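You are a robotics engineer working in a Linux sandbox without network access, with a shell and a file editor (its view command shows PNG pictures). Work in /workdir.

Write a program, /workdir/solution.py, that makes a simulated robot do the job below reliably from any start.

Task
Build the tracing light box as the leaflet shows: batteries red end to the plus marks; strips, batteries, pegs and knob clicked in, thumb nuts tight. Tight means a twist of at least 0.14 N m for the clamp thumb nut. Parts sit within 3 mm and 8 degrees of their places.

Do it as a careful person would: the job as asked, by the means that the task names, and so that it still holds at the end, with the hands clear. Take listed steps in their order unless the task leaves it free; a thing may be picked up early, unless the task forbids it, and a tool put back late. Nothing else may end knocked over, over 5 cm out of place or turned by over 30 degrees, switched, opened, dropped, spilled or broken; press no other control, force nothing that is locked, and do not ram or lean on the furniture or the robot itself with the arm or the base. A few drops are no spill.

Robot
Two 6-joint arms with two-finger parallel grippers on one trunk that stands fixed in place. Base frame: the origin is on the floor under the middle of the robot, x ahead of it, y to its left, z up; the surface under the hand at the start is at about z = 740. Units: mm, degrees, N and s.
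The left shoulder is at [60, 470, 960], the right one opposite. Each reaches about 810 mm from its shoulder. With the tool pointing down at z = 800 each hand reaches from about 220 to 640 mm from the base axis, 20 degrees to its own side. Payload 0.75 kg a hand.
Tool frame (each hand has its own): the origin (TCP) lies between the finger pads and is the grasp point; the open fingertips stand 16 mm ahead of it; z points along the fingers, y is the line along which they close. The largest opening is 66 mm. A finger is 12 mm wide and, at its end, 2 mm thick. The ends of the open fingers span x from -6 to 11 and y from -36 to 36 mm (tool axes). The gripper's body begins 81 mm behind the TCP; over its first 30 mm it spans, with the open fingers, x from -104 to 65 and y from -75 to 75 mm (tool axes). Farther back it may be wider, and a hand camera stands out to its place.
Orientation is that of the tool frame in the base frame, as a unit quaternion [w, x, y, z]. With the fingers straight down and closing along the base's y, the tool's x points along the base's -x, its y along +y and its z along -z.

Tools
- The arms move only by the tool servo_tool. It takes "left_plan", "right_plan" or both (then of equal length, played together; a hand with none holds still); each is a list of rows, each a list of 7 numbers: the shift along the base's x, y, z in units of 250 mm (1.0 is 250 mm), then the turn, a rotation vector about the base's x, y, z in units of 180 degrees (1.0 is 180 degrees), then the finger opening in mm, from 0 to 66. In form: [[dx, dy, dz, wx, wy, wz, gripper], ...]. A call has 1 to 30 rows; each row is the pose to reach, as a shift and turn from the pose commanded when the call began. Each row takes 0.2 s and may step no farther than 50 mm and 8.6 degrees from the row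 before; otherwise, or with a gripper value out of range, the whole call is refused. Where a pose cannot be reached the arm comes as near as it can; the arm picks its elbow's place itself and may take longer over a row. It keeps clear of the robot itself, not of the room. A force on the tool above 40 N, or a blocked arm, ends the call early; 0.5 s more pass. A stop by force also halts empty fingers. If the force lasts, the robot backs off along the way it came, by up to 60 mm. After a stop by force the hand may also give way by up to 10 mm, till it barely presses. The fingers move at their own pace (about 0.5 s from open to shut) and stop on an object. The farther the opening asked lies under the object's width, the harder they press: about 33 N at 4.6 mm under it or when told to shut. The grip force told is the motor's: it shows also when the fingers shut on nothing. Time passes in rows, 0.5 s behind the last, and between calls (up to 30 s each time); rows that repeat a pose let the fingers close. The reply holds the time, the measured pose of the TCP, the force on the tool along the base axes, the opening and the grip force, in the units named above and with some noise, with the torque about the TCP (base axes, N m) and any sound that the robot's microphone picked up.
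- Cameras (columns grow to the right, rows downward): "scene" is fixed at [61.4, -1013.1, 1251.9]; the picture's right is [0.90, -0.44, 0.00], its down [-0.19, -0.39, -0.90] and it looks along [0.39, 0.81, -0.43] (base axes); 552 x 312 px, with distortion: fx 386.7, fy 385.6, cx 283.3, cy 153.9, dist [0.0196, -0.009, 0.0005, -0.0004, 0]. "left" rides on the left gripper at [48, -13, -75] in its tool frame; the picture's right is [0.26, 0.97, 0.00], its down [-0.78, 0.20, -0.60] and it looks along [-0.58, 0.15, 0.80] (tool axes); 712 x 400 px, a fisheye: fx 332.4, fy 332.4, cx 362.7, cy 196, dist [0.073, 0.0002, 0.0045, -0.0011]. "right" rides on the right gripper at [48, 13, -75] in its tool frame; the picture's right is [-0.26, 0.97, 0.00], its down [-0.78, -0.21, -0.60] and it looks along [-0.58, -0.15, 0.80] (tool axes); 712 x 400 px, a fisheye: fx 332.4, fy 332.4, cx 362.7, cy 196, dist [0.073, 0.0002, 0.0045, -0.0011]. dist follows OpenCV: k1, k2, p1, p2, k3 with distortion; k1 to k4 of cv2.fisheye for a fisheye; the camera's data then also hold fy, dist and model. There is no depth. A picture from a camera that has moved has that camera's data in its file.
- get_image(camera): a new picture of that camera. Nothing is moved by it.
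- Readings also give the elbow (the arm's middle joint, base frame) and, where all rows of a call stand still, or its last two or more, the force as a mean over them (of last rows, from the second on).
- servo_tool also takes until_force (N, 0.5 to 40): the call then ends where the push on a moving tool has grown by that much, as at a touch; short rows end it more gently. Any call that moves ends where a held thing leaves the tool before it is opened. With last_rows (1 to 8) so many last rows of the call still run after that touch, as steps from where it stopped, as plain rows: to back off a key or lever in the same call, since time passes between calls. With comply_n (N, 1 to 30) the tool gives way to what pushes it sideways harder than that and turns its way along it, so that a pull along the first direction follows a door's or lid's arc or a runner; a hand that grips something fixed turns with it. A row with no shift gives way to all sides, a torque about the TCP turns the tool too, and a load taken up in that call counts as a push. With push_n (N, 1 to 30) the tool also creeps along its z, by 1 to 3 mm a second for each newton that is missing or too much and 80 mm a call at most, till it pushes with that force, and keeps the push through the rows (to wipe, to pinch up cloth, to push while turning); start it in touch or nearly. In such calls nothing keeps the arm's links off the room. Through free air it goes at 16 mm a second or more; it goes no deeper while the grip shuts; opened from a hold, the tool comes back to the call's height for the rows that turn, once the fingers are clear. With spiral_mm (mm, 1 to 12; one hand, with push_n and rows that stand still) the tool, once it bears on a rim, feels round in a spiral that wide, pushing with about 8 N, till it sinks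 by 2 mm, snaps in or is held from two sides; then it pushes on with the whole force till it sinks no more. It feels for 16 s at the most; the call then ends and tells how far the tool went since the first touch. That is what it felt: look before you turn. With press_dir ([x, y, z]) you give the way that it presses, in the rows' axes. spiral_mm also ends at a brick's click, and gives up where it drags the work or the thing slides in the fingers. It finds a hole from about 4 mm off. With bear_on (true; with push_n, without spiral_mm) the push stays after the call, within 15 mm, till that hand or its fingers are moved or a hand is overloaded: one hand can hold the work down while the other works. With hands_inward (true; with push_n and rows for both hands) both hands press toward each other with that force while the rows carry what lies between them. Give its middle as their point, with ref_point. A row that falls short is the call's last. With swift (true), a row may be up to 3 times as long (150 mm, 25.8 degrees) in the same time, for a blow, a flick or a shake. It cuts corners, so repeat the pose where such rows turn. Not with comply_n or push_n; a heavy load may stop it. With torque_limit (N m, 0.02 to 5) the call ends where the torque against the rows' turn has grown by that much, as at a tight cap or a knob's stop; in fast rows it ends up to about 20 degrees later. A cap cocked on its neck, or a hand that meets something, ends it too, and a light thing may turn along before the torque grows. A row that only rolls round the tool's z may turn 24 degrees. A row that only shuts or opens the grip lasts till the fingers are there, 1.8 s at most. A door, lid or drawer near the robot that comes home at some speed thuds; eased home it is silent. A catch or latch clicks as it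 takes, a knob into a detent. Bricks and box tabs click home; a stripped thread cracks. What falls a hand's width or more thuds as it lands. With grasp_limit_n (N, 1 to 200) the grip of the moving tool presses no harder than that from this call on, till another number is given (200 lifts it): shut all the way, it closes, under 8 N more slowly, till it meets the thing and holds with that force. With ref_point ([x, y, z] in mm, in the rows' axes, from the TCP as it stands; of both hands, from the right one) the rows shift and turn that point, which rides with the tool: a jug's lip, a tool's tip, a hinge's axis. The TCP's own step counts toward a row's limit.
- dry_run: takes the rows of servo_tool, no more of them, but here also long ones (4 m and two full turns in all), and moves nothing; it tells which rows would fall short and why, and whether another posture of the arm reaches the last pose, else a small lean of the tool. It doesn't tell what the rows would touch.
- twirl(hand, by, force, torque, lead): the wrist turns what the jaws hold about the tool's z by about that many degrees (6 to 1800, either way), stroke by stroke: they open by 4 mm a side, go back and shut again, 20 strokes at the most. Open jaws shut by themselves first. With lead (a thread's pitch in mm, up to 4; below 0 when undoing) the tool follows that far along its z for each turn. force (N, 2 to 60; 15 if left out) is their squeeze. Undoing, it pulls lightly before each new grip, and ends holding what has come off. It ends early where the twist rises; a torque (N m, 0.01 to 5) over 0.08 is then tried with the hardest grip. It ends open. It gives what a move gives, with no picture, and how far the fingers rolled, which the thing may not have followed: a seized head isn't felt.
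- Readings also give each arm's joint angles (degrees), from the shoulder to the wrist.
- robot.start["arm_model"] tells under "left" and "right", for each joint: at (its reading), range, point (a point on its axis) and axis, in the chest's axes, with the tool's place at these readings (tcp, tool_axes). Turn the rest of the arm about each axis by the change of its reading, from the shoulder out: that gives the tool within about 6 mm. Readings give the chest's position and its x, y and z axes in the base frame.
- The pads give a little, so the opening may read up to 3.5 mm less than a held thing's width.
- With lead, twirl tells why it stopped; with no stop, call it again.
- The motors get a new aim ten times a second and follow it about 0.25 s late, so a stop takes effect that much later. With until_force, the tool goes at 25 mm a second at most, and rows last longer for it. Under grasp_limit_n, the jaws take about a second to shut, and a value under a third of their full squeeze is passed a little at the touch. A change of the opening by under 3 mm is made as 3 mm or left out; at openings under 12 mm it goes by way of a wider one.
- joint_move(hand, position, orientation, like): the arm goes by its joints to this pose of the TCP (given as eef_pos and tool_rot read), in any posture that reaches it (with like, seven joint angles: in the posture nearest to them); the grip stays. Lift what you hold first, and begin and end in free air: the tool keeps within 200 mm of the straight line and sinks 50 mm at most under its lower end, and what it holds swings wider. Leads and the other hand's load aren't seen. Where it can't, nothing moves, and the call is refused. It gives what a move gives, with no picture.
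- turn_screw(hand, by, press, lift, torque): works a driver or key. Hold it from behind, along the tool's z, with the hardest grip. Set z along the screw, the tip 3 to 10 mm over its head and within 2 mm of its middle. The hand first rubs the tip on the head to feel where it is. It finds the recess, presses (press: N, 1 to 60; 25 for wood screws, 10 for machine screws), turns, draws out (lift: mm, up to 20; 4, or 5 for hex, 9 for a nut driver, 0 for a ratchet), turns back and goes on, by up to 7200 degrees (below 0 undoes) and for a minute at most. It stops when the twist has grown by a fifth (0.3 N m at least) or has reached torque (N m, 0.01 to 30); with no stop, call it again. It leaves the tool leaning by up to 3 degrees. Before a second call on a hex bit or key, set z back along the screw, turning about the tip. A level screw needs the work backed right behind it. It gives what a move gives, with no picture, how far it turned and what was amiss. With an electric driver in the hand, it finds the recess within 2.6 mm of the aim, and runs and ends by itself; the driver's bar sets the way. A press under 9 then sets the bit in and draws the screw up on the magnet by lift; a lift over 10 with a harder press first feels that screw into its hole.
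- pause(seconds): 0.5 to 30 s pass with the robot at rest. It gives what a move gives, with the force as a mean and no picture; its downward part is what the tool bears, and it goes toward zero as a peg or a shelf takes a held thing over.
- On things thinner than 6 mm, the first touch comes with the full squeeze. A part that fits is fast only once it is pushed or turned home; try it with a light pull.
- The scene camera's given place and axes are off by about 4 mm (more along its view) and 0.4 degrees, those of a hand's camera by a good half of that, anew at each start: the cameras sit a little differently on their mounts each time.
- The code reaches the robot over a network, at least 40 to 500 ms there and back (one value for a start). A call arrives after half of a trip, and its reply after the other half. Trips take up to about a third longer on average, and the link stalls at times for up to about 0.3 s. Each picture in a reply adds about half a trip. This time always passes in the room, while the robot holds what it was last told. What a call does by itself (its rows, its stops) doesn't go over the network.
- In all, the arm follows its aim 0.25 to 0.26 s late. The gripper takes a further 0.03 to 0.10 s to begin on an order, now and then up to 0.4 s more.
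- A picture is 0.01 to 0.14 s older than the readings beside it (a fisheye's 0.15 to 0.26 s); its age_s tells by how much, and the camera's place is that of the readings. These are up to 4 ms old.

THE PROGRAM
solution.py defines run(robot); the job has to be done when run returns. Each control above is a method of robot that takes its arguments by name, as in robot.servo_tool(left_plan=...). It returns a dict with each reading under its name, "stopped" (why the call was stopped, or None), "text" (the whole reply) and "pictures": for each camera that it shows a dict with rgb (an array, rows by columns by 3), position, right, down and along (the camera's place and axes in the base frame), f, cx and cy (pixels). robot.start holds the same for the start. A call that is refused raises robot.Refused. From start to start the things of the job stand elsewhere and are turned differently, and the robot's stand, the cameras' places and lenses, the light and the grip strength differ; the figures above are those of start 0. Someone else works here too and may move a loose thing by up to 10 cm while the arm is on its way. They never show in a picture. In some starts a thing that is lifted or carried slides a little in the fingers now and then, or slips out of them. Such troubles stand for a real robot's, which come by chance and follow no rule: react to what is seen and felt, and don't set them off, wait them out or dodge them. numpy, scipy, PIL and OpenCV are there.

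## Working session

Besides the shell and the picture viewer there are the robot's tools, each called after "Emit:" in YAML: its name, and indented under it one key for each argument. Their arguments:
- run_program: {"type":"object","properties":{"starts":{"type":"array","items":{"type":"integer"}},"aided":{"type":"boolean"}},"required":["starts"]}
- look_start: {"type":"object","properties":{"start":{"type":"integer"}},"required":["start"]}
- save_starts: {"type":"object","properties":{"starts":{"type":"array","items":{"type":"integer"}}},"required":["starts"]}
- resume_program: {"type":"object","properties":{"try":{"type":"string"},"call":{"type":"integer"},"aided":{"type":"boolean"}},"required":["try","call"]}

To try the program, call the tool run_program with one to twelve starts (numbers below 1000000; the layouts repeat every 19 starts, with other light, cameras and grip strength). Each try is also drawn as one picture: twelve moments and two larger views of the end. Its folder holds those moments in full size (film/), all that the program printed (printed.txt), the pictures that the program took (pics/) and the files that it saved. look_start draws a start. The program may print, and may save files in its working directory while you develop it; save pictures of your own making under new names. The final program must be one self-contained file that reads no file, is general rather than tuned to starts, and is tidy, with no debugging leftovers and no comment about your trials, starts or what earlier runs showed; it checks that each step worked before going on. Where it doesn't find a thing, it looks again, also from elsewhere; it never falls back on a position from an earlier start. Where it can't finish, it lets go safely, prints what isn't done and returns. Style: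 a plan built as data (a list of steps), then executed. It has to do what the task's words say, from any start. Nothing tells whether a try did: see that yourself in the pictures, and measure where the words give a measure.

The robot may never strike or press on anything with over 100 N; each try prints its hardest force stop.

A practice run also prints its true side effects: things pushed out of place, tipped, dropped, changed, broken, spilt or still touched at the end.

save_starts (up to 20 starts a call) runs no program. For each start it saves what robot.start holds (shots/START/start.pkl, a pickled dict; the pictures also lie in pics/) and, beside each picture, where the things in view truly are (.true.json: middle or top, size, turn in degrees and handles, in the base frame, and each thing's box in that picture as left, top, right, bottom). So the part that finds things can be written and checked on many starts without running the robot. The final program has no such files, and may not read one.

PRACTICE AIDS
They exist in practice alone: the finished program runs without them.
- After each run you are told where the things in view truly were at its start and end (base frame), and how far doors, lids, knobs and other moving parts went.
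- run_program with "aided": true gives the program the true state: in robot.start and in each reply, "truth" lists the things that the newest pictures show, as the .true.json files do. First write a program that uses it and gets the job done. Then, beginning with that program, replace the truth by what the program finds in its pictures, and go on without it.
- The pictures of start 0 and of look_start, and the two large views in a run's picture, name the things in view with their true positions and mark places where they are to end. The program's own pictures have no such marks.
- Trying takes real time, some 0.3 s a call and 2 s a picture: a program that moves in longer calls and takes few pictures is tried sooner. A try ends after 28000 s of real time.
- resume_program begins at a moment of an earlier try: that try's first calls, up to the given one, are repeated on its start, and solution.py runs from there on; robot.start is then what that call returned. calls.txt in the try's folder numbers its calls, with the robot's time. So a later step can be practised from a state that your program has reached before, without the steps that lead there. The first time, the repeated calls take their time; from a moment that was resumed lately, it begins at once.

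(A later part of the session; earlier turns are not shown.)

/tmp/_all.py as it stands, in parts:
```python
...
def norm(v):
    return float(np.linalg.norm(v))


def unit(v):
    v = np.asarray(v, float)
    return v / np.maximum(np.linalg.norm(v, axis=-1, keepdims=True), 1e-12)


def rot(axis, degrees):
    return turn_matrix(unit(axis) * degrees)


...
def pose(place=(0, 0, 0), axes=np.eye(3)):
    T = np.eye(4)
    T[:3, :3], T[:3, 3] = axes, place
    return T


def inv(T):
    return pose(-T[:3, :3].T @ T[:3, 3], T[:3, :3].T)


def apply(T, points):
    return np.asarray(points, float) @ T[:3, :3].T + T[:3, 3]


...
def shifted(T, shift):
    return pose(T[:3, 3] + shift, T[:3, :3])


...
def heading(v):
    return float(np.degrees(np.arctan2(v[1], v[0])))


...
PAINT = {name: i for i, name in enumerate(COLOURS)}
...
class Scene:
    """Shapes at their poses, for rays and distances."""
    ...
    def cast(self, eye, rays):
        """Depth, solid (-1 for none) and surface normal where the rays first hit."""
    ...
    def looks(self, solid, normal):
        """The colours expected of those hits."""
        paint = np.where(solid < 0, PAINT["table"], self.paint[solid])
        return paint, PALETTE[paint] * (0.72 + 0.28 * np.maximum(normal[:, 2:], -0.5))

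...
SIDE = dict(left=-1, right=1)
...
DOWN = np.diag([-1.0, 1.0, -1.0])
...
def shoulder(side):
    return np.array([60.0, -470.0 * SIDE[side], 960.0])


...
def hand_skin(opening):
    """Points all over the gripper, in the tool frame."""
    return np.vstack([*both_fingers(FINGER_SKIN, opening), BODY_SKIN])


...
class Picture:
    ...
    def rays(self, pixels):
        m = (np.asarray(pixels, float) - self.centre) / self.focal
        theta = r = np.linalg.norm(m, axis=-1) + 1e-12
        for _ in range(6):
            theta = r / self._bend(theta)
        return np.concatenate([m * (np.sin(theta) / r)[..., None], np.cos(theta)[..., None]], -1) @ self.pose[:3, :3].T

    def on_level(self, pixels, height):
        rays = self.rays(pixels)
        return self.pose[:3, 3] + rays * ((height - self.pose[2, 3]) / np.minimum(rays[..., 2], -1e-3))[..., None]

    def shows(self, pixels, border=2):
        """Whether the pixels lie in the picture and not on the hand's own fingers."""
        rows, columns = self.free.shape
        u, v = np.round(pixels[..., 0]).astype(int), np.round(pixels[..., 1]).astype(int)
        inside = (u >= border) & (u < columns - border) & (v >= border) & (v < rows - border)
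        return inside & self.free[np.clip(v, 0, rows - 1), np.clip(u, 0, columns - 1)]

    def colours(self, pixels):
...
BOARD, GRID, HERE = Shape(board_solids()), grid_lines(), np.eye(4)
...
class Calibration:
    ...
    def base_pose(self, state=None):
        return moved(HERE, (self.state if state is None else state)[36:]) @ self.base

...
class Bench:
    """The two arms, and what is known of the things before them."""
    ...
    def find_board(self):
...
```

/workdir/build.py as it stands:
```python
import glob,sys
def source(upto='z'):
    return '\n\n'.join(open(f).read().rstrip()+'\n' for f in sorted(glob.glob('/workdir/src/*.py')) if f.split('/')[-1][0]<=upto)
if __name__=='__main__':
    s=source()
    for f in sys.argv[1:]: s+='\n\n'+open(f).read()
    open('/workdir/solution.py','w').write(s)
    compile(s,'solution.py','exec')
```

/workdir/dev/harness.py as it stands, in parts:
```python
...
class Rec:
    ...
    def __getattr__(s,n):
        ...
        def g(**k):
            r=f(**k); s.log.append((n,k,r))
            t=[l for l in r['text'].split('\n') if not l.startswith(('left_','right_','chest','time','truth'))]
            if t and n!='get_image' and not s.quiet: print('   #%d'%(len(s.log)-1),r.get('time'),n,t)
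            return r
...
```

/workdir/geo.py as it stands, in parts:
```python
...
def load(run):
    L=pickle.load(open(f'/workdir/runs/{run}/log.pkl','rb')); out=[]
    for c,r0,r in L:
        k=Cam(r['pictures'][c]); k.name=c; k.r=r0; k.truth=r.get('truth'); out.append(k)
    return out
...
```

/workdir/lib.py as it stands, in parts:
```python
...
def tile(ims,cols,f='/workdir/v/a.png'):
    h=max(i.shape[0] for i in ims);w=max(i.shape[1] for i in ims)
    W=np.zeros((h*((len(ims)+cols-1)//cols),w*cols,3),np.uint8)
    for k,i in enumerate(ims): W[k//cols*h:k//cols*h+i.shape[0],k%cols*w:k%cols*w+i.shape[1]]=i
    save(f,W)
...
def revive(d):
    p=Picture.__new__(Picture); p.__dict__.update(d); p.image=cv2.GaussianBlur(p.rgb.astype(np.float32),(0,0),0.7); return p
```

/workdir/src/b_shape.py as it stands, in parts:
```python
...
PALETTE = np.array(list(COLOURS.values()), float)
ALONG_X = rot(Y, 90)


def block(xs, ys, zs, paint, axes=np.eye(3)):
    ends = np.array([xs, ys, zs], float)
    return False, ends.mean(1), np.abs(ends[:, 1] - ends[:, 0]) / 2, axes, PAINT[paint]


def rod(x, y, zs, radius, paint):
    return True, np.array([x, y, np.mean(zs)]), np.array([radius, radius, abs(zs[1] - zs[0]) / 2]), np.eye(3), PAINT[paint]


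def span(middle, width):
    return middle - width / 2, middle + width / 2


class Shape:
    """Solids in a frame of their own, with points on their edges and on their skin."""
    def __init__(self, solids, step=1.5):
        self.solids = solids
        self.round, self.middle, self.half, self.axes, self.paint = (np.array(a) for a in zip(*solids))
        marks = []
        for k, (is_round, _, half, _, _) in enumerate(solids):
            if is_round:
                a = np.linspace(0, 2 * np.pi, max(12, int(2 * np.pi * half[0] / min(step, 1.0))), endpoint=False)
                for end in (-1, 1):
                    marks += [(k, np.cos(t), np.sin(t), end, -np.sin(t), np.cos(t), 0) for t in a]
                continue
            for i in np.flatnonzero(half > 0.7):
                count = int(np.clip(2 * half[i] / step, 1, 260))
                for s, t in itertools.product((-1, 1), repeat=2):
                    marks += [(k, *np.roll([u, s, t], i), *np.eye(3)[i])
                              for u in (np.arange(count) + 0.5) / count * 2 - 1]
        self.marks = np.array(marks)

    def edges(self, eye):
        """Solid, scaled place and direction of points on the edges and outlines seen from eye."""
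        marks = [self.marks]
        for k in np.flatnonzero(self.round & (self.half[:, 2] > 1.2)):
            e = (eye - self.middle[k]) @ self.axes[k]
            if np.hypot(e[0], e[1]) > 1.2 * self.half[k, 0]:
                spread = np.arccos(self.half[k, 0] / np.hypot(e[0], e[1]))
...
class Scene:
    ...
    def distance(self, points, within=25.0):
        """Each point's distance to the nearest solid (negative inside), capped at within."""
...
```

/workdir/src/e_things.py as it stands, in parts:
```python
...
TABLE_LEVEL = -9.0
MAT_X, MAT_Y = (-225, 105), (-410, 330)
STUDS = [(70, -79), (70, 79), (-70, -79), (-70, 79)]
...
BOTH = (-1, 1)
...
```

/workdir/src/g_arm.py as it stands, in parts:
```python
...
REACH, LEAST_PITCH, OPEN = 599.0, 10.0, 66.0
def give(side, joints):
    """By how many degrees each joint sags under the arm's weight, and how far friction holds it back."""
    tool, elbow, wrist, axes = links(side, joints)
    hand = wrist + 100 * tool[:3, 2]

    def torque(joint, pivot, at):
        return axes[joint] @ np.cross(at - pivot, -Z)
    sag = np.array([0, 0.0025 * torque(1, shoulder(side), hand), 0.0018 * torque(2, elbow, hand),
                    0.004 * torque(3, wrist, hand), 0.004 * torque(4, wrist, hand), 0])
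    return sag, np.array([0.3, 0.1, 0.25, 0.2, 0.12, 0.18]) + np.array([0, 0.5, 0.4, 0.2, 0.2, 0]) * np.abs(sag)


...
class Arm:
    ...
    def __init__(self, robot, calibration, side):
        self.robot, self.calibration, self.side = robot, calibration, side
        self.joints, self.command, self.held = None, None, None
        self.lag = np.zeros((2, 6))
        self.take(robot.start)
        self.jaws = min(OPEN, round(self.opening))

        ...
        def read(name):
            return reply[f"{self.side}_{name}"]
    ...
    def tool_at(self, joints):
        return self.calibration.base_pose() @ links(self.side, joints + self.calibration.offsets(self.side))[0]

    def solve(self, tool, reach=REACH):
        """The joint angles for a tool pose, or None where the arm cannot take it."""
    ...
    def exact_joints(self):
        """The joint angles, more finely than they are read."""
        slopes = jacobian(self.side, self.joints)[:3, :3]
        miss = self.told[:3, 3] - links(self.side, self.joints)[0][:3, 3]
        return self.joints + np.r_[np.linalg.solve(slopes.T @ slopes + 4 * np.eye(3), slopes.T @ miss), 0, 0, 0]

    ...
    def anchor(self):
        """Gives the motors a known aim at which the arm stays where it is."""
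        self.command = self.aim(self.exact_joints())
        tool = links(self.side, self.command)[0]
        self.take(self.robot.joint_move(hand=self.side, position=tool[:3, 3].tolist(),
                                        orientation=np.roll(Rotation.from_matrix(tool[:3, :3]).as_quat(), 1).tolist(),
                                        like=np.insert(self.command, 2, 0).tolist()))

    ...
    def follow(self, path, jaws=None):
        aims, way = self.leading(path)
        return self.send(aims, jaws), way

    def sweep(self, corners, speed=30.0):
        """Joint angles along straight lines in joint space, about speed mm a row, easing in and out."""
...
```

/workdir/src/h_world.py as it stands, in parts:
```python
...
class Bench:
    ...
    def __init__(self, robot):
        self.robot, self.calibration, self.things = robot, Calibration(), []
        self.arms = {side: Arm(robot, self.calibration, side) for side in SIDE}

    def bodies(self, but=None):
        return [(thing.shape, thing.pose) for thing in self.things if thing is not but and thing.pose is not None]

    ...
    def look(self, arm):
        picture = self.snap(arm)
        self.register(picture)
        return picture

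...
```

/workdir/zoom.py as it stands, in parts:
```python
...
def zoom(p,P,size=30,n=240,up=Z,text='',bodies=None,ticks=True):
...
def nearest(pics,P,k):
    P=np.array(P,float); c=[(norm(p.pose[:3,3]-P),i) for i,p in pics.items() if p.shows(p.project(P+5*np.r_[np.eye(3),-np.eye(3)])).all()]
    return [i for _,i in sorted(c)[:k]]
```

View /workdir/v/a.png

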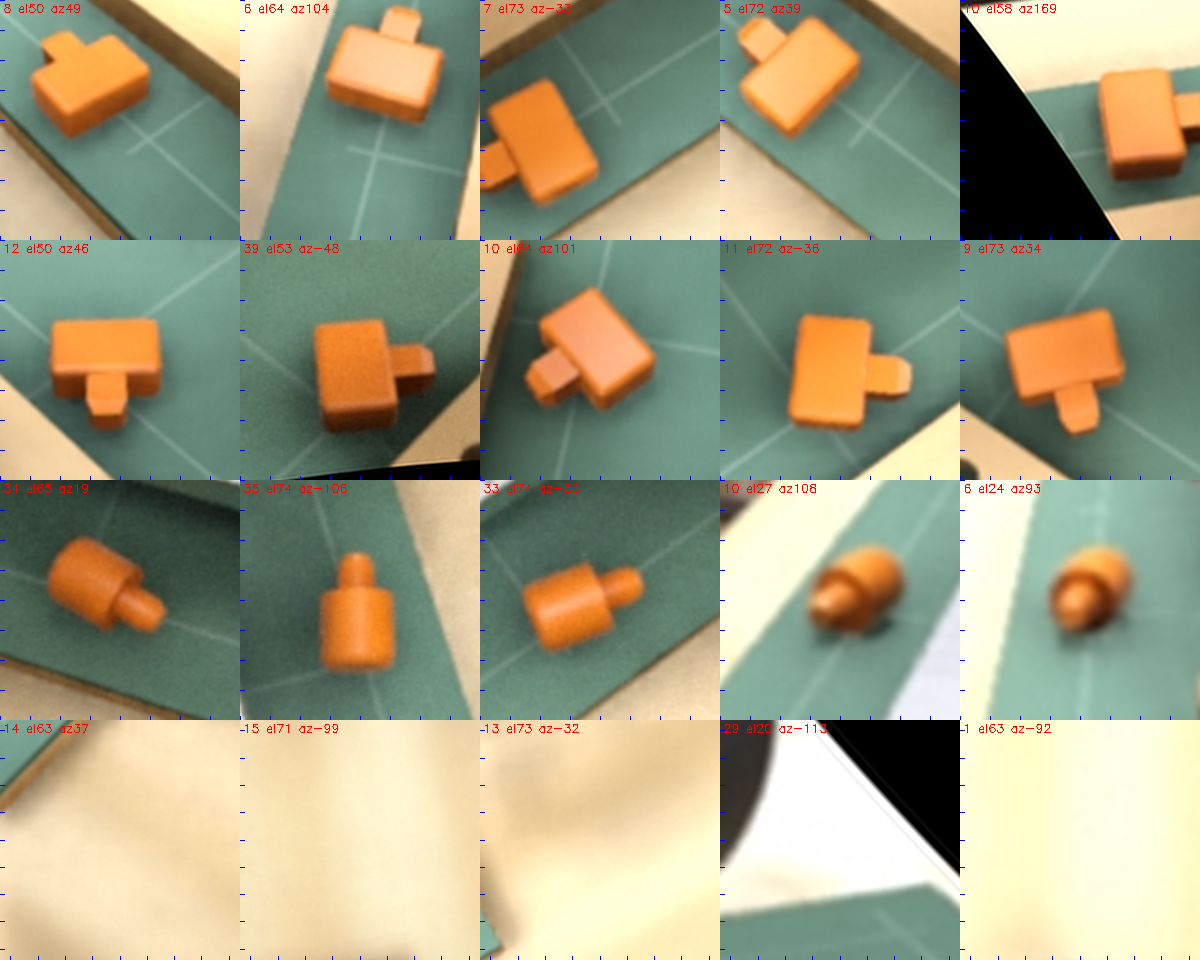

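```bash
cd /workdir; cat > dev/z1.py <<'EOF'
from zoom import *
pics,fr=pickle.load(open('runs/008_start0/pics.pkl','rb')); pics={i:revive(d) for i,d in enumerate(pics)}
p=pics[1]; K=p.on_level(np.array([211,76.]),0); print(K)
ims=[]
for P,s in ((K,50),((-150,-257,12),50),((25,-225+40,12),40),((-70,-79,40),40)):
    for i in nearest(pics,P,5): ims.append(zoom(pics[i],P,s,240,text=str(i)))
tile(ims,5)
EOF
./py dev/z1.py; cat tt2.py | head -20
```

```text
[-163.44 -426.74    0.  ]
import json,sys
for s in range(19):
    seen={}
    for c in ['scene','right','left']:
        d=json.load(open(f'shots/{s}/pics/000_{c}.true.json'))
        for t in d['things']:
            seen[(t['name'],tuple(t.get('centre',t.get('top',[]))))]=t
    print('start',s, end=' ')
    last=None
    for k in sorted(seen):
        t=seen[k]
        if t['name']!=last: print('|',t['name'].split()[-1 if t['name'][-3:]!='bar' else 0],end=' '); last=t['name']
        c=t['centre']
        print(f"({c[0]:.0f},{c[1]:.0f},{c[2]-740:.0f};{t['yaw']:.0f}"+(f" T{t['tilt']}" if t['tilt'] else '')+')',end='')
    print()
```

View /workdir/v/a.png

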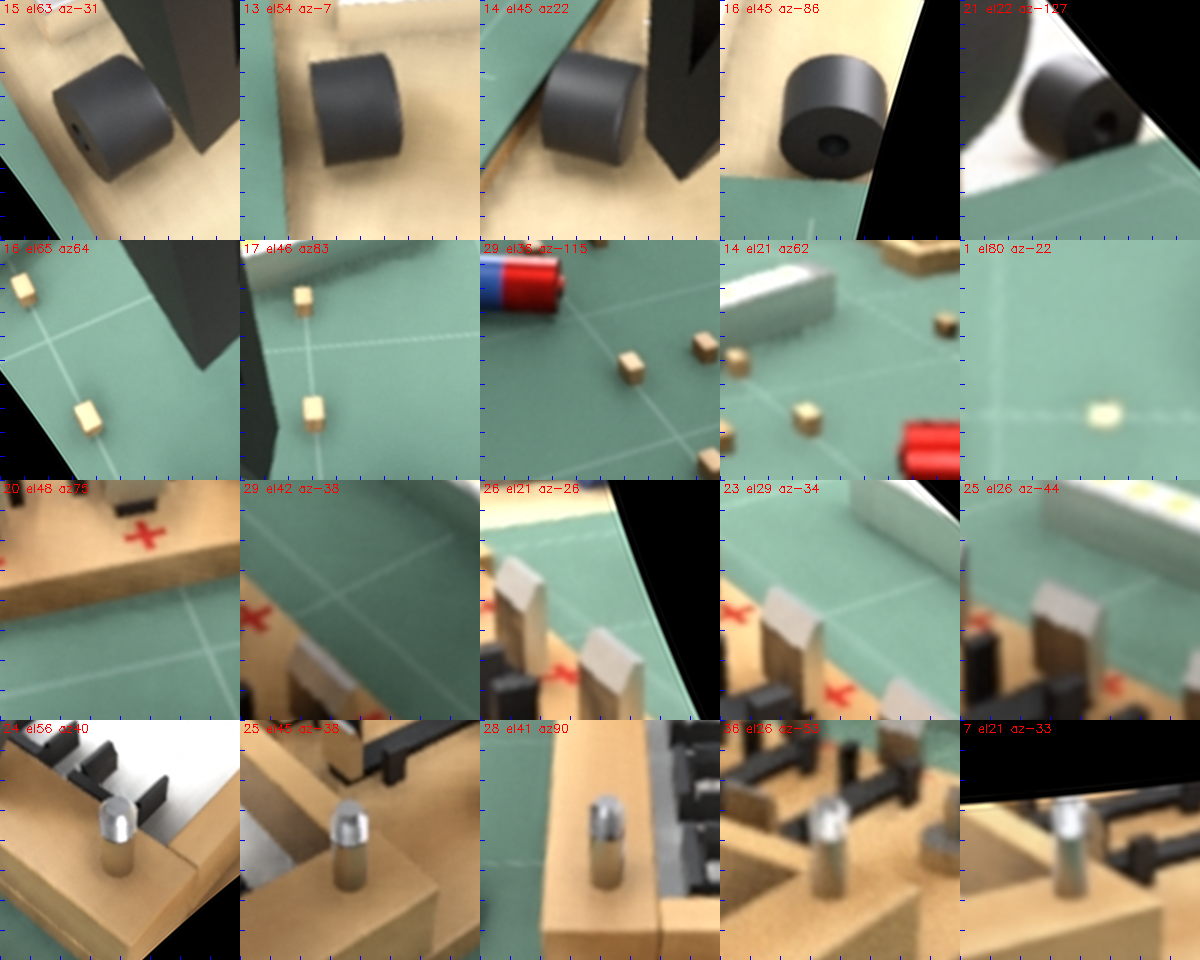

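```bash
cd /workdir; cat > dev/off.py <<'EOF'
from lib import *
from types import SimpleNamespace as NS
def startbench(s):
    r=pickle.load(open(f'/workdir/shots/{s}/start.pkl','rb')); b=Bench(NS(start=r)); return b,b.find_board()
EOF
cat > dev/col.py <<'EOF'
from off import *
ims=[]
for s in range(19):
    b,ps=startbench(s); out=f'{s:2d}'
    for p in ps:
        uv=np.dstack(np.meshgrid(np.arange(0,712,5.),np.arange(0,400,5.))).reshape(-1,2); uv=uv[p.shows(uv)]
        sc=Scene([(BOARD,HERE)]); d,k,n=sc.cast(p.pose[:3,3],p.rays(uv)); pa,_=sc.looks(k,n); c=p.colours(uv); g=p.on_level(uv,-9)
        tb=(k<0)&(g[:,0]>-220)&(g[:,0]<140)&(np.abs(g[:,1])<520)
        out+=' | %.2f '%p.match+' '.join(str(np.median(c[m],0).round().astype(int)) if m.sum()>3 else '-' for m in (pa==PAINT['mat'],tb,pa==PAINT['white']))
    print(out, inv(b.calibration.base_pose())[:3,3].round())
EOF
./py dev/col.py
```

```text
 0 | 0.47 [132 168 145] [254 254 213] [254 254 253] | 0.50 [144 186 166] [255 254 205] [254 254 253] [500. -55. 749.]
 1 | 0.50 [110 146 131] [247 233 190] [246 248 248] | 0.45 [122 159 144] [247 222 181] [243 233 221] [505. -18. 749.]
 2 | 0.47 [126 160 140] [245 238 208] [245 244 240] | 0.44 [119 154 139] [227 221 192] [230 233 237] [553. -10. 747.]
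 3 | 0.51 [121 161 147] [254 253 217] [253 254 253] | 0.55 [119 153 137] [234 207 163] [224 221 220] [503.  88. 749.]
 4 | 0.47 [126 163 143] [254 250 209] [247 252 253] | 0.50 [117 153 134] [227 214 168] - [554.  37. 749.]
 5 | 0.41 [164 197 168] [254 254 234] [254 254 254] | 0.54 [113 146 128] [230 206 161] [234 233 228] [506. -57. 748.]
 6 | 0.55 [114 146 129] [244 231 188] [243 242 240] | 0.61 [119 147 127] [233 202 159] [245 229 221] [506.  88. 750.]
 7 | 0.50 [132 174 157] [254 253 217] [254 254 254] | 0.52 [113 148 130] [225 200 156] [226 224 219] [504.  88. 749.]
 8 | 0.44 [125 160 139] [249 243 208] [253 253 251] | 0.49 [111 142 126] [221 198 156] [212 195 174] [556.  45. 749.]
 9 | 0.41 [130 160 143] [254 240 198] [247 241 237] | 0.44 [130 151 128] [243 197 149] [192 172 160] [504. 135. 749.]
10 | 0.45 [124 166 151] [254 254 220] [254 255 255] | 0.45 [122 150 132] [235 214 172] [240 232 229] [509. -10. 751.]
11 | 0.41 [112 150 133] [254 242 197] [253 254 254] | 0.54 [140 174 152] [237 221 180] - [551.  92. 744.]
12 | 0.53 [107 138 124] [252 224 182] [253 247 245] | 0.56 [114 147 130] [236 206 165] [228 221 215] [508.  89. 749.]
13 | 0.43 [123 152 133] [254 234 189] [244 235 226] | 0.57 [116 148 126] [243 212 163] [252 244 231] [508.  38. 749.]
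14 | 0.53 [ 90 121 109] [225 208 168] [225 226 226] | 0.44 [136 170 148] [254 236 186] [250 245 219] [561.  32. 752.]
15 | 0.43 [128 162 141] [255 242 196] [254 253 245] | 0.50 [153 193 167] [254 253 202] [254 254 254] [500.  94. 747.]
16 | 0.46 [113 147 130] [236 230 192] [236 238 236] | 0.46 [121 155 139] [243 234 194] [250 251 253] [555.  40. 752.]
17 | 0.51 [139 175 154] [255 254 219] [254 254 254] | 0.47 [133 162 140] [254 229 177] [254 250 240] [503.  95. 749.]
18 | 0.45 [129 163 146] [252 244 212] [253 251 251] | 0.51 [129 159 139] [244 221 174] [240 231 226] [505. -16. 749.]
```

```bash
cd /workdir; cat > dev/tt3.py <<'EOF'
import json,sys
SH={0:(0,0),1:(0,50),2:(50,50),3:(0,150),4:(50,100),5:(0,0),6:(0,150),7:(0,150),8:(50,100),9:(0,200),10:(0,50),11:(50,150),12:(0,150),13:(0,100),14:(50,100),15:(0,150),16:(50,100),17:(0,150),18:(0,50)}
def truth(s):
    seen={}; bx,by=505+SH[s%19][0],-60+SH[s%19][1]
    for c in ['scene','right','left']:
        for t in json.load(open(f'/workdir/shots/{s}/pics/000_{c}.true.json'))['things']:
            c=t['centre']; seen[(t['name'],c[0]-bx,c[1]-by,c[2]-749)]=t
    return seen
if __name__=='__main__':
  for s in range(19):
    seen=truth(s); print(s,SH[s],end=''); last=None
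    for k in sorted(seen):
        t=seen[k]
        if k[0].endswith('bar'): continue
        if k[0]!=last: print('|',k[0].split()[-1][:3],end=''); last=k[0]
        if t['tilt'] or k[1]>95 or 'panel' in k[0]: print(f"({k[1]:.0f},{k[2]:.0f},{k[3]:.0f};{t['yaw']:.0f}"+(f" T{t['tilt']:.0f}" if t['tilt'] else '')+')',end='')
        else: print('.',end='')
    print()
EOF
./py dev/tt3.py
```

```text
0 (0, 0)| bat..(101,-483,-2;-150)(150,-262,-2;-88 T23)| nut....| pan(31,303,13;-112 T7)| str.....
1 (0, 50)| bat...(-65,-468,-2;-133 T20)| nut....| pan(10,225,16;-90)| str....(125,-357,-3;93 T90)
2 (50, 50)| bat..(-108,-429,3;-57 T16).| nut....| pan(10,307,12;0 T9)| str.(-20,-426,-3;88 T90)..(105,-426,-3;16 T90)
3 (0, 150)| bat....| nut...(118,56,1;-81 T90)| pan(36,251,16;-179)| str(-144,-415,5;110 T22)....
4 (50, 100)| bat..(66,-433,2;-90 T11)(141,-350,-2;95 T124)| nut....| pan(10,225,16;-90)| str.....
5 (0, 0)| bat...(118,-442,-2;68)| nut...(114,-30,0;-142 T23)| pan(-6,276,16;83)| str....(111,-294,6;72 T10)
6 (0, 150)| bat...(55,-433,2;102 T11)| nut....| pan(30,303,13;-20 T8)| str(-164,-422,4;-130 T11).(-58,-424,-3;96 T90)..
7 (0, 150)| bat(-193,-431,3;-95 T12)...| nut....| pan(3,266,16;81)| str...(101,-388,6;164)(129,-264,-3;177)
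8 (50, 100)| bat....| nut....| pan(10,225,16;-90)| str....(124,-259,-3;5 T90)
9 (0, 200)| bat....| nut....| pan(22,246,16;-93)| str...(46,-427,4;20 T8)(124,-368,-3;-100 T90)
10 (0, 50)| bat..(98,-442,-2;-34 T135)(124,-217,-2;-75 T104)| nut....| pan(67,283,15;91 T10)| str.....
11 (50, 150)| bat....| nut....| pan(31,311,13;49 T6)| str.....
12 (0, 150)| bat(-186,-445,-2;-144 T111)...| nut....| pan(35,298,13;174 T9)| str.(-90,-445,3;-2 T6)(-19,-431,4;-9 T8).(65,-421,5;10 T9)
13 (0, 100)| bat....| nut....| pan(31,219,16;86)| str....(173,-444,-3;-81)
14 (50, 100)| bat...(152,-428,-2;-95)| nut....| pan(10,225,16;-90)| str....(184,-284,-3;7)
15 (0, 150)| bat....| nut....| pan(35,244,16;-96)| str.(-86,-434,3;-41 T8)...
16 (50, 100)| bat....| nut....| pan(10,225,16;-90)| str..(40,-428,4;138 T9).(125,-363,3;-148 T10)
17 (0, 150)| bat..(-49,-461,-2;7 T6).| nut...(119,-7,1;-99 T90)| pan(13,276,16;-9)| str.....
18 (0, 50)| bat...(193,-356,-2;52)| nut....| pan(19,290,15;161 T9)| str...(38,-423,4;50 T11)(97,-274,6;-92)
```

```bash
cd /workdir; python - <<'EOF'
import re
s=open('src/e_things.py').read()
s+='''
TABLE = Shape([block((-250, 600), (-900, 900), (TABLE_LEVEL - 30, TABLE_LEVEL), "table")], 50)


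def level(points):
    """The height of the bare mat or table at these places."""
    x, y = np.moveaxis(np.asarray(points)[..., :2], -1, 0)
    return np.where((x > MAT_X[0]) & (x < MAT_X[1]) & (y > MAT_Y[0]) & (y < MAT_Y[1]), 0.0, TABLE_LEVEL)


@dataclass
class Kind:
    """A sort of part. Its frame has z up when it is built in; a battery's z points to its red end."""
    count: int
    shape: Shape
    paints: tuple     # those it is told by
    rests: list       # how it can lie: axes, and the turn after which it looks the same
    round: bool = False


def drilled(x, y, zs, radius):
    return rod(x, y, (zs[0] - 0.02, zs[1] + 0.02), radius, "hole")


def bar(paint, tick_paint, ticks, tick_width, holes):
    return Shape([block((-10, 10), (-90, 90), (-4, 4), paint)] + [drilled(0, y, (-4, 4), r) for y, r in holes]
                 + [block((-8, 8), span(y, tick_width), (3.9, 4.03), tick_paint) for y in ticks])


UP, SIDEWAYS, UPSIDE_DOWN, ROLLED = np.eye(3), rot(Y, 90), rot(X, 180), rot(X, 90)
KINDS = {
    "panel": Kind(1, Shape([block((-80, 80), (-90, 90), (-2, 2), "white")]
                           + [block((-25, 25), (s * 78, s * 88), (2, 14), "grey") for s in BOTH]
                           + [drilled(x, y, (-2, 2), 4) for x, y in STUDS]), ("white",), [(UP, 180)]),
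    "scale bar": Kind(1, bar("white", "grey", [], 0.6, [(-79, 4), (79, 4)]), ("white",), [(UP, 180)]),
    "peg bar": Kind(1, bar("black", "white", (-60, -20, 20, 60), 2, [(-79, 4), (79, 4), (-41, 3.4), (0, 3.4), (41, 3.4)]),
                    ("black",), [(UP, 180)]),
    "battery": Kind(4, Shape([rod(0, 0, (-25, 11), 7, "blue"), rod(0, 0, (11, 24.5), 7.05, "red")]),
                    ("blue", "red"), [(SIDEWAYS, 360)], True),
    "strip": Kind(5, Shape([block((-48, 48), (-6, 6), (-6.3, 6.2), "alloy"), block((-44, 44), (-5, 5), (6, 6.3), "white")]
                           + [block(span(x, 5), (-2.5, 2.5), (6, 6.5), "led") for x in np.arange(-3.5, 4) * 10.5]),
                  ("white", "led"), [(UP, 180), (ROLLED, 360), (UPSIDE_DOWN, 180)]),
    "nut": Kind(4, Shape([rod(0, 0, (-6.3, 6.3), 10.5, "brass"), drilled(0, 0, (-6.3, 6.3), 3.1)]),
                ("brass",), [(UP, 0), (SIDEWAYS, 180)], True),
    "round peg": Kind(1, Shape([rod(0, 0, (-7, 7), 6, "orange"), rod(0, 0, (-14, -7), 3, "orange")]),
                      ("orange",), [(SIDEWAYS, 360), (UPSIDE_DOWN, 0)], True),
    "flat peg": Kind(2, Shape([block((-4, 4), (-9, 9), (-6, 6), "orange"), block((-3, 3), (-3, 3), (-13, -6), "orange")]),
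                     ("orange",), [(SIDEWAYS, 360), (ROLLED, 360), (UPSIDE_DOWN, 180)]),
    "knob": Kind(1, Shape([rod(0, 0, (-9, 9), 11, "black"), drilled(0, 0, (-9, 3), 3.4)]),
                 ("black",), [(UP, 0), (UPSIDE_DOWN, 0), (SIDEWAYS, 360)], True),
}


@dataclass(eq=False)
class Thing:
    name: str
    pose: np.ndarray
    spread: np.ndarray
    built_in: bool = False

    @property
    def kind(self):
        return KINDS[self.name]

    @property
    def shape(self):
        return self.kind.shape
'''
open('src/e_things.py','w').write(s)
s=open('src/b_shape.py').read()
s=s.replace('ALONG_X = rot(Y, 90)\n','')
s=s.replace('''        self.marks = np.array(marks)
''','''        self.marks = np.array(marks)
        rims = self.marks[self.round[self.marks[:, 0].astype(int)]]
        marks = np.vstack([self.marks] + [rims * (1, 1, 1, f, 1, 1, 1) for f in (0.2, 0.6)])
        skin = self.points(marks[:, 0].astype(int), marks[:, 1:4])
        self.low, self.high = skin.min(0), skin.max(0)
        self.size = float(np.linalg.norm(skin, axis=1).max())
        self.skin = skin[np.unique(np.round(skin / max(2.5, self.size / 20)), axis=0, return_index=True)[1]]
''')
open('src/b_shape.py','w').write(s)
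s=open('src/h_world.py').read()
s+='''
    def obstacles(self, but=None):
        return Scene([(BOARD, HERE), (TABLE, HERE), self.leaflet] + self.bodies(but))

    def room(self, scene, tools, opening, load=None, within=25.0):
        """How near the hand, and the points it carries, come to the scene at these tool poses."""
        points = hand_skin(opening) if load is None else np.vstack([hand_skin(opening), load])
        return min(scene.distance(apply(tool, points), within).min() for tool in tools)

    def outward(self, arm, point):
        return heading(point - apply(self.calibration.base_pose(), shoulder(arm.side)))

    def raised(self, arm, joints, by):
        """Joint angles with the hand that much higher, and drawn in as far as the arm needs for that."""
        tool = arm.tool_at(joints)
        inward = -rot(Z, self.outward(arm, tool[:3, 3])) @ X
        options = (arm.solve(shifted(tool, by * Z + back * inward)) for back in (0, 8, 20, 40, 70, -25, -60))
        return next((found for found in options if found is not None), joints)

    def travel(self, arm, joints, jaws=None):
        """Takes the hand to these joint angles through free air."""
        scene = self.obstacles(arm.held)
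        load = None if arm.held is None else apply(arm.hold, arm.held.shape.skin)
        width = max(arm.opening, jaws or 0)
        ends = [arm.exact_joints(), joints]
        needed = min(14, self.room(scene, map(arm.tool_at, ends), width, load) - 2)
        top = max(arm.tool_at(end)[2, 3] for end in ends)
        best = (-np.inf, None)
        for rise in (None, 0, 35, 80, 140):
            over = [] if rise is None else [self.raised(arm, end, top + rise - arm.tool_at(end)[2, 3]) for end in ends]
            room = self.room(scene, map(arm.tool_at, arm.sweep(over + [joints], 22)), width, load)
            best = max(best, (room, over), key=lambda option: option[0])
            if room >= needed:
                break
        return arm.follow(arm.sweep(best[1] + [joints], 36 if arm.held is None else 28), jaws)[0]

    def park(self, arm):
        joints = arm.solve(self.calibration.base_pose() @ pose((330, -430 * SIDE[arm.side], 990), DOWN))
        if np.abs(joints - arm.joints).max() > 6:
            self.travel(arm, joints)

    def viewpoint(self, arm, point, distance, swing=0):
        """Joint angles from which the arm's camera sees a point clear of the fingers, steeply from above."""
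        scene, mount = self.obstacles(arm.held), self.calibration.mount(arm.side)
        aim = apply(mount, distance * unit((0, -0.28, 1)))
        for tilt, less in itertools.product((-12, -4, 4, 12, 20, 30, 40), (1, 0.5)):
            axes = rot(Z, self.outward(arm, point)) @ rot(Y, -tilt) @ rot(Z, swing * less) @ DOWN
            tool = pose(point - axes @ aim, axes)
            joints = arm.solve(tool)
            if joints is not None and self.room(scene, [tool], OPEN) > 18:
                return joints
        return None
'''
s=s.replace('''        self.arms = {''','''        self.leaflet = Shape([block((0, 150), (-260, 260), (0, 300), "white")], 50), pose((150, -80, TABLE_LEVEL), rot(Y, 15))
        self.arms = {''')
open('src/h_world.py','w').write(s)
s=open('src/g_arm.py').read()
s=s.replace('self.joints, self.command, self.held = None, None, None','self.joints, self.command, self.held, self.hold = None, None, None, None')
s=s.replace('''    sag = np.array([0, 0.0025 * torque(1, shoulder(side), hand), 0.0018 * torque(2, elbow, hand),
                    0.004 * torque(3, wrist, hand), 0.004 * torque(4, wrist, hand), 0])
    return sag, np.array([0.3, 0.1, 0.25, 0.2, 0.12, 0.18]) + np.array([0, 0.5, 0.4, 0.2, 0.2, 0]) * np.abs(sag)''','''    sag = np.array([0, 0.00245 * torque(1, shoulder(side), hand), 0.0019 * torque(2, elbow, hand),
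                    0.005 * torque(3, wrist, hand), 0.005 * torque(4, wrist, hand), 0])
    return sag, np.array([0.31, 0.12, 0.26, 0.15, 0.12, 0.15]) + np.array([0, 0.5, 0.25, 0.2, 0.2, 0]) * np.abs(sag)''')
open('src/g_arm.py','w').write(s)
s=open('dev/harness.py').read()
s=s.replace("r=f(**k); s.log.append((n,k,r))","t0=_time.time(); r=f(**k); r['real']=_time.time()-t0; s.log.append((n,k,r))").replace("'chest','time','truth')","'chest','time','truth','left joints allow','right joints allow')")
open('dev/harness.py','w').write(s)
EOF
cat > dev/e2.py <<'EOF'
def run(robot):
    T0=_time.time(); robot=Rec(robot); b=Bench(robot); pics=b.find_board(); L,R=b.arms['left'],b.arms['right']
    try:
        for a in(L,R): a.anchor()
        b.park(L)
        for a,views in ((R,[((-130,-60),0),((-130,-390),0),((90,-420),0),((90,-190),30)]),(L,[((-130,260),0),((-110,60),0),((90,60),0),((70,300),0)])):
            for p,sw in views:
                q=b.viewpoint(a,np.r_[p,0.],270,sw)
                if q is None: print('none',p); continue
                b.travel(a,q); pic=b.look(a); pics.append(pic); print(p,'m%.2f'%pic.match,pic.pose[:3,3],end=' ')
            if a is R: b.park(R)
    finally:
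        for p in pics: p.image=None
        print('real',T0,_time.time()-T0,sum(r.get('real',0) for n,k,r in robot.log if n=='get_image'),sum(r.get('real',0) for n,k,r in robot.log if n!='get_image'))
        pickle.dump(([p.__dict__ for p in pics],b.calibration.base_pose()),open('pics.pkl','wb'))
EOF
python build.py dev/harness.py dev/e2.py
```

```text
(no output)
```

Emit:
run_program:
  starts: [2,3,5,14]

```text
start 2: the program ran to its end; ended at 40 s after 20 calls; force stops 0; side effects: none; picture: runs/009_start2/film.png
truly, at the start (base frame, mm): diffuser panel middle [565.0, 297.0, 761.0], turned 0.0 degrees; peg bar middle [435.0, 215.0, 761.0], turned -90.0 degrees; scale bar middle [375.0, 215.0, 761.0], turned -90.0 degrees; battery middle [389.0, -177.0, 756.0], turned -8.0 degrees; battery middle [543.0, -206.0, 756.0], turned 176.0 degrees; battery middle [447.0, -439.0, 752.0], turned -57.0 degrees; battery middle [436.0, -269.0, 756.0], turned 30.0 degrees; led strip middle [535.0, -436.0, 746.0], turned 88.0 degrees; led strip middle [575.0, -326.0, 755.0], turned 37.0 degrees; led strip middle [642.0, -341.0, 755.0], turned -169.0 degrees; led strip middle [500.0, -327.0, 755.0], turned 3.0 degrees; led strip middle [660.0, -436.0, 746.0], turned 16.0 degrees; clamp thumb nut middle [349.0, 33.0, 755.0], turned -73.0 degrees; clamp thumb nut middle [436.0, 88.0, 755.0], turned -149.0 degrees; clamp thumb nut middle [427.0, -40.0, 755.0], turned -90.0 degrees; clamp thumb nut middle [427.0, -95.0, 755.0], turned -90.0 degrees
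truly, at the end (base frame, mm): diffuser panel middle [565.0, 297.0, 761.0], turned 0.0 degrees; peg bar middle [435.0, 215.0, 761.0], turned -90.0 degrees; scale bar middle [375.0, 215.0, 761.0], turned -90.0 degrees; battery middle [389.0, -177.0, 756.0], turned -8.0 degrees; battery middle [447.0, -439.0, 752.0], turned -57.0 degrees; battery middle [436.0, -269.0, 756.0], turned 30.0 degrees; led strip middle [535.0, -436.0, 746.0], turned 88.0 degrees; led strip middle [575.0, -326.0, 755.0], turned 37.0 degrees; led strip middle [642.0, -341.0, 755.0], turned -169.0 degrees; led strip middle [500.0, -327.0, 755.0], turned 3.0 degrees; led strip middle [660.0, -436.0, 746.0], turned 16.0 degrees; clamp thumb nut middle [349.0, 33.0, 755.0], turned -73.0 degrees; clamp thumb nut middle [436.0, 88.0, 755.0], turned -149.0 degrees; clamp thumb nut middle [427.0, -40.0, 755.0], turned -90.0 degrees; clamp thumb nut middle [427.0, -95.0, 755.0], turned -90.0 degrees; flat peg middle [579.0, 143.0, 753.0], turned 50.0 degrees
(-130, -60) m0.57 [-176.1  -72.2  271.3] (-130, -390) m0.61 [-174.6 -372.6  265.8] (90, -420) m0.58 [  13.2 -402.2  259.7] (90, -190) m0.61 [  -0.3 -256.3  242.9] (-130, 260) m0.45 [-181.   261.   263.2] (-110, 60) m0.54 [-180.2   99.2  257.6] (90, 60) m0.62 [-66.6 140.7 204.9] (70, 300) m0.42 [-10.9 300.  257.2] real 1798684649.554642 30.595406770706177 6.934612512588501 21.732392072677612

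start 3: the program ran to its end; ended at 36 s after 20 calls; force stops 0; side effects: none; picture: runs/009_start3/film.png
truly, at the start (base frame, mm): diffuser panel middle [541.0, 341.0, 765.0], turned -179.0 degrees; peg bar middle [385.0, 315.0, 761.0], turned -90.0 degrees; scale bar middle [325.0, 315.0, 761.0], turned -90.0 degrees; battery middle [518.0, -275.0, 756.0], turned -108.0 degrees; battery middle [401.0, -115.0, 756.0], turned -166.0 degrees; battery middle [370.0, -164.0, 756.0], turned 38.0 degrees; battery middle [326.0, -23.0, 756.0], turned -37.0 degrees; led strip middle [456.0, -292.0, 755.0], turned -27.0 degrees; led strip middle [498.0, -383.0, 746.0], turned -105.0 degrees; led strip middle [530.0, -170.0, 755.0], turned -111.0 degrees; led strip middle [361.0, -325.0, 754.0], turned 110.0 degrees; led strip middle [578.0, -294.0, 755.0], turned 22.0 degrees; clamp thumb nut middle [291.0, 188.0, 755.0], turned 153.0 degrees; clamp thumb nut middle [379.0, 152.0, 755.0], turned 22.0 degrees; clamp thumb nut middle [623.0, 146.0, 750.0], turned -81.0 degrees; clamp thumb nut middle [377.0, 5.0, 755.0], turned -90.0 degrees
truly, at the end (base frame, mm): diffuser panel middle [541.0, 341.0, 765.0], turned -179.0 degrees; peg bar middle [385.0, 315.0, 761.0], turned -90.0 degrees; scale bar middle [325.0, 315.0, 761.0], turned -90.0 degrees; battery middle [518.0, -275.0, 756.0], turned -108.0 degrees; battery middle [401.0, -115.0, 756.0], turned -166.0 degrees; battery middle [370.0, -164.0, 756.0], turned 38.0 degrees; battery middle [326.0, -23.0, 756.0], turned -37.0 degrees; led strip middle [456.0, -292.0, 755.0], turned -27.0 degrees; led strip middle [498.0, -383.0, 746.0], turned -105.0 degrees; led strip middle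 [530.0, -170.0, 755.0], turned -111.0 degrees; led strip middle [361.0, -325.0, 754.0], turned 110.0 degrees; led strip middle [578.0, -294.0, 755.0], turned 22.0 degrees; clamp thumb nut middle [379.0, 152.0, 755.0], turned 22.0 degrees; clamp thumb nut middle [623.0, 146.0, 750.0], turned -81.0 degrees; clamp thumb nut middle [377.0, 5.0, 755.0], turned -90.0 degrees; round peg middle [362.0, 45.0, 755.0], turned -134.0 degrees
(-130, -60) m0.56 [-191.6 -111.4  251.7] (-130, -390) m0.62 [-175.2 -385.8  266.2] (90, -420) m0.60 [  10.8 -413.7  256.1] (90, -190) m0.65 [ -15.7 -290.1  226.2] (-130, 260) m0.38 [-178.4  252.5  268. ] (-110, 60) m0.52 [-153.    68.8  267.3] (90, 60) m0.63 [-15.3  94.2 246.8] (70, 300) m0.42 [ 27.6 279.5 266.7] real 1798684649.8061302 28.232316493988037 6.009907007217407 20.37543249130249

start 5: the program ran to its end; ended at 41 s after 20 calls; force stops 0; side effects: none; picture: runs/009_start5/film.png
truly, at the start (base frame, mm): diffuser panel middle [499.0, 216.0, 765.0], turned 83.0 degrees; peg bar middle [385.0, 165.0, 761.0], turned -90.0 degrees; scale bar middle [325.0, 165.0, 761.0], turned -90.0 degrees; battery middle [306.0, -417.0, 756.0], turned 71.0 degrees; battery middle [623.0, -502.0, 747.0], turned 68.0 degrees; battery middle [547.0, -276.0, 756.0], turned -4.0 degrees; battery middle [529.0, -551.0, 747.0], turned -15.0 degrees; led strip middle [493.0, -414.0, 755.0], turned -91.0 degrees; led strip middle [616.0, -354.0, 755.0], turned 72.0 degrees; led strip middle [473.0, -366.0, 755.0], turned -111.0 degrees; led strip middle [338.0, -528.0, 746.0], turned -38.0 degrees; led strip middle [530.0, -445.0, 755.0], turned -90.0 degrees; clamp thumb nut middle [382.0, -31.0, 755.0], turned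 -106.0 degrees; clamp thumb nut middle [298.0, -69.0, 755.0], turned -33.0 degrees; clamp thumb nut middle [619.0, -90.0, 749.0], turned -142.0 degrees; clamp thumb nut middle [288.0, -245.0, 755.0], turned 79.0 degrees
truly, at the end (base frame, mm): diffuser panel middle [499.0, 216.0, 765.0], turned 83.0 degrees; peg bar middle [385.0, 165.0, 761.0], turned -90.0 degrees; scale bar middle [325.0, 165.0, 761.0], turned -90.0 degrees; battery middle [306.0, -417.0, 756.0], turned 71.0 degrees; battery middle [623.0, -502.0, 747.0], turned 68.0 degrees; battery middle [547.0, -276.0, 756.0], turned -4.0 degrees; battery middle [529.0, -551.0, 747.0], turned -15.0 degrees; led strip middle [493.0, -414.0, 755.0], turned -91.0 degrees; led strip middle [616.0, -354.0, 755.0], turned 72.0 degrees; led strip middle [473.0, -366.0, 755.0], turned -111.0 degrees; led strip middle [338.0, -528.0, 746.0], turned -38.0 degrees; led strip middle [530.0, -445.0, 755.0], turned -90.0 degrees; clamp thumb nut middle [382.0, -31.0, 755.0], turned -106.0 degrees; clamp thumb nut middle [298.0, -69.0, 755.0], turned -33.0 degrees; clamp thumb nut middle [619.0, -90.0, 749.0], turned -142.0 degrees; clamp thumb nut middle [288.0, -245.0, 755.0], turned 79.0 degrees
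(-130, -60) m0.59 [-172.4  -72.3  267.7] (-130, -390) m0.63 [-168.2 -369.4  266.3] (90, -420) m0.60 [  50.8 -395.7  265.7] (90, -190) m0.59 [  29.2 -241.4  258.2] (-130, 260) m0.36 [-178.7  266.   266. ] (-110, 60) m0.41 [-175.2  106.6  255.5] (90, 60) m0.60 [-56.8 156.4 206.2] (70, 300) m0.37 [ -9.  306.6 257.5] real 1798684649.1037061 31.041014671325684 6.46483039855957 22.385968446731567

start 14: the program ran to its end; ended at 40 s after 20 calls; force stops 0; side effects: none; picture: runs/009_start14/film.png
truly, at the start (base frame, mm): diffuser panel middle [565.0, 265.0, 765.0], turned -90.0 degrees; peg bar middle [435.0, 265.0, 761.0], turned -90.0 degrees; scale bar middle [375.0, 265.0, 761.0], turned -90.0 degrees; battery middle [497.0, -465.0, 747.0], turned -124.0 degrees; battery middle [420.0, -292.0, 756.0], turned 180.0 degrees; battery middle [355.0, -141.0, 756.0], turned -166.0 degrees; battery middle [707.0, -388.0, 747.0], turned -95.0 degrees; led strip middle [739.0, -244.0, 746.0], turned 7.0 degrees; led strip middle [552.0, -185.0, 755.0], turned 134.0 degrees; led strip middle [591.0, -424.0, 746.0], turned 108.0 degrees; led strip middle [597.0, -262.0, 755.0], turned -107.0 degrees; led strip middle [430.0, -211.0, 755.0], turned 158.0 degrees; clamp thumb nut middle [451.0, 148.0, 755.0], turned -93.0 degrees; clamp thumb nut middle [446.0, 52.0, 755.0], turned -173.0 degrees; clamp thumb nut middle [437.0, 12.0, 755.0], turned -116.0 degrees; clamp thumb nut middle [427.0, -45.0, 755.0], turned -90.0 degrees
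truly, at the end (base frame, mm): diffuser panel middle [565.0, 265.0, 765.0], turned -90.0 degrees; peg bar middle [435.0, 265.0, 761.0], turned -90.0 degrees; scale bar middle [375.0, 265.0, 761.0], turned -90.0 degrees; battery middle [497.0, -465.0, 747.0], turned -124.0 degrees; battery middle [420.0, -292.0, 756.0], turned 180.0 degrees; battery middle [355.0, -141.0, 756.0], turned -166.0 degrees; battery middle [707.0, -388.0, 747.0], turned -95.0 degrees; led strip middle [739.0, -244.0, 746.0], turned 7.0 degrees; led strip middle [552.0, -185.0, 755.0], turned 134.0 degrees; led strip middle [591.0, -424.0, 746.0], turned 108.0 degrees; led strip middle [597.0, -262.0, 755.0], turned -107.0 degrees; led strip middle [430.0, -211.0, 755.0], turned 158.0 degrees; clamp thumb nut middle [451.0, 148.0, 755.0], turned -93.0 degrees; clamp thumb nut middle [446.0, 52.0, 755.0], turned -173.0 degrees; clamp thumb nut middle [437.0, 12.0, 755.0], turned -116.0 degrees; clamp thumb nut middle [427.0, -45.0, 755.0], turned -90.0 degrees
(-130, -60) m0.50 [-194.  -104.   258.1] (-130, -390) m0.55 [-176.6 -379.8  266.6] (90, -420) m0.60 [  13.4 -408.1  257.7] (90, -190) m0.62 [ -23.3 -280.   227.4] (-130, 260) m0.39 [-175.6  251.9  268.4] (-110, 60) m0.53 [-158.1   71.3  268.9] (90, 60) m0.58 [-45.1 117.  224.9] (70, 300) m0.39 [-11.6 292.3 257.5] real 1798684649.665753 31.114304542541504 6.744613170623779 22.4090256690979
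```

```bash
cd /workdir; cat >> dev/off.py <<'EOF'
import glob
def survey(name):
    pics,base=pickle.load(open(glob.glob(f'/workdir/runs/{name}*/pics.pkl')[0],'rb')); return [revive(d) for d in pics],base
EOF
cat > dev/z1.py <<'EOF'
from off import *
a,_=survey('009_start3'); b,_=survey('009_start14'); c,_=survey('009_start2')
tile([p.rgb for p in (a[5],a[8],b[4],b[5],c[4],c[8])],2)
EOF
./py dev/z1.py
```

```text
(no output)
```

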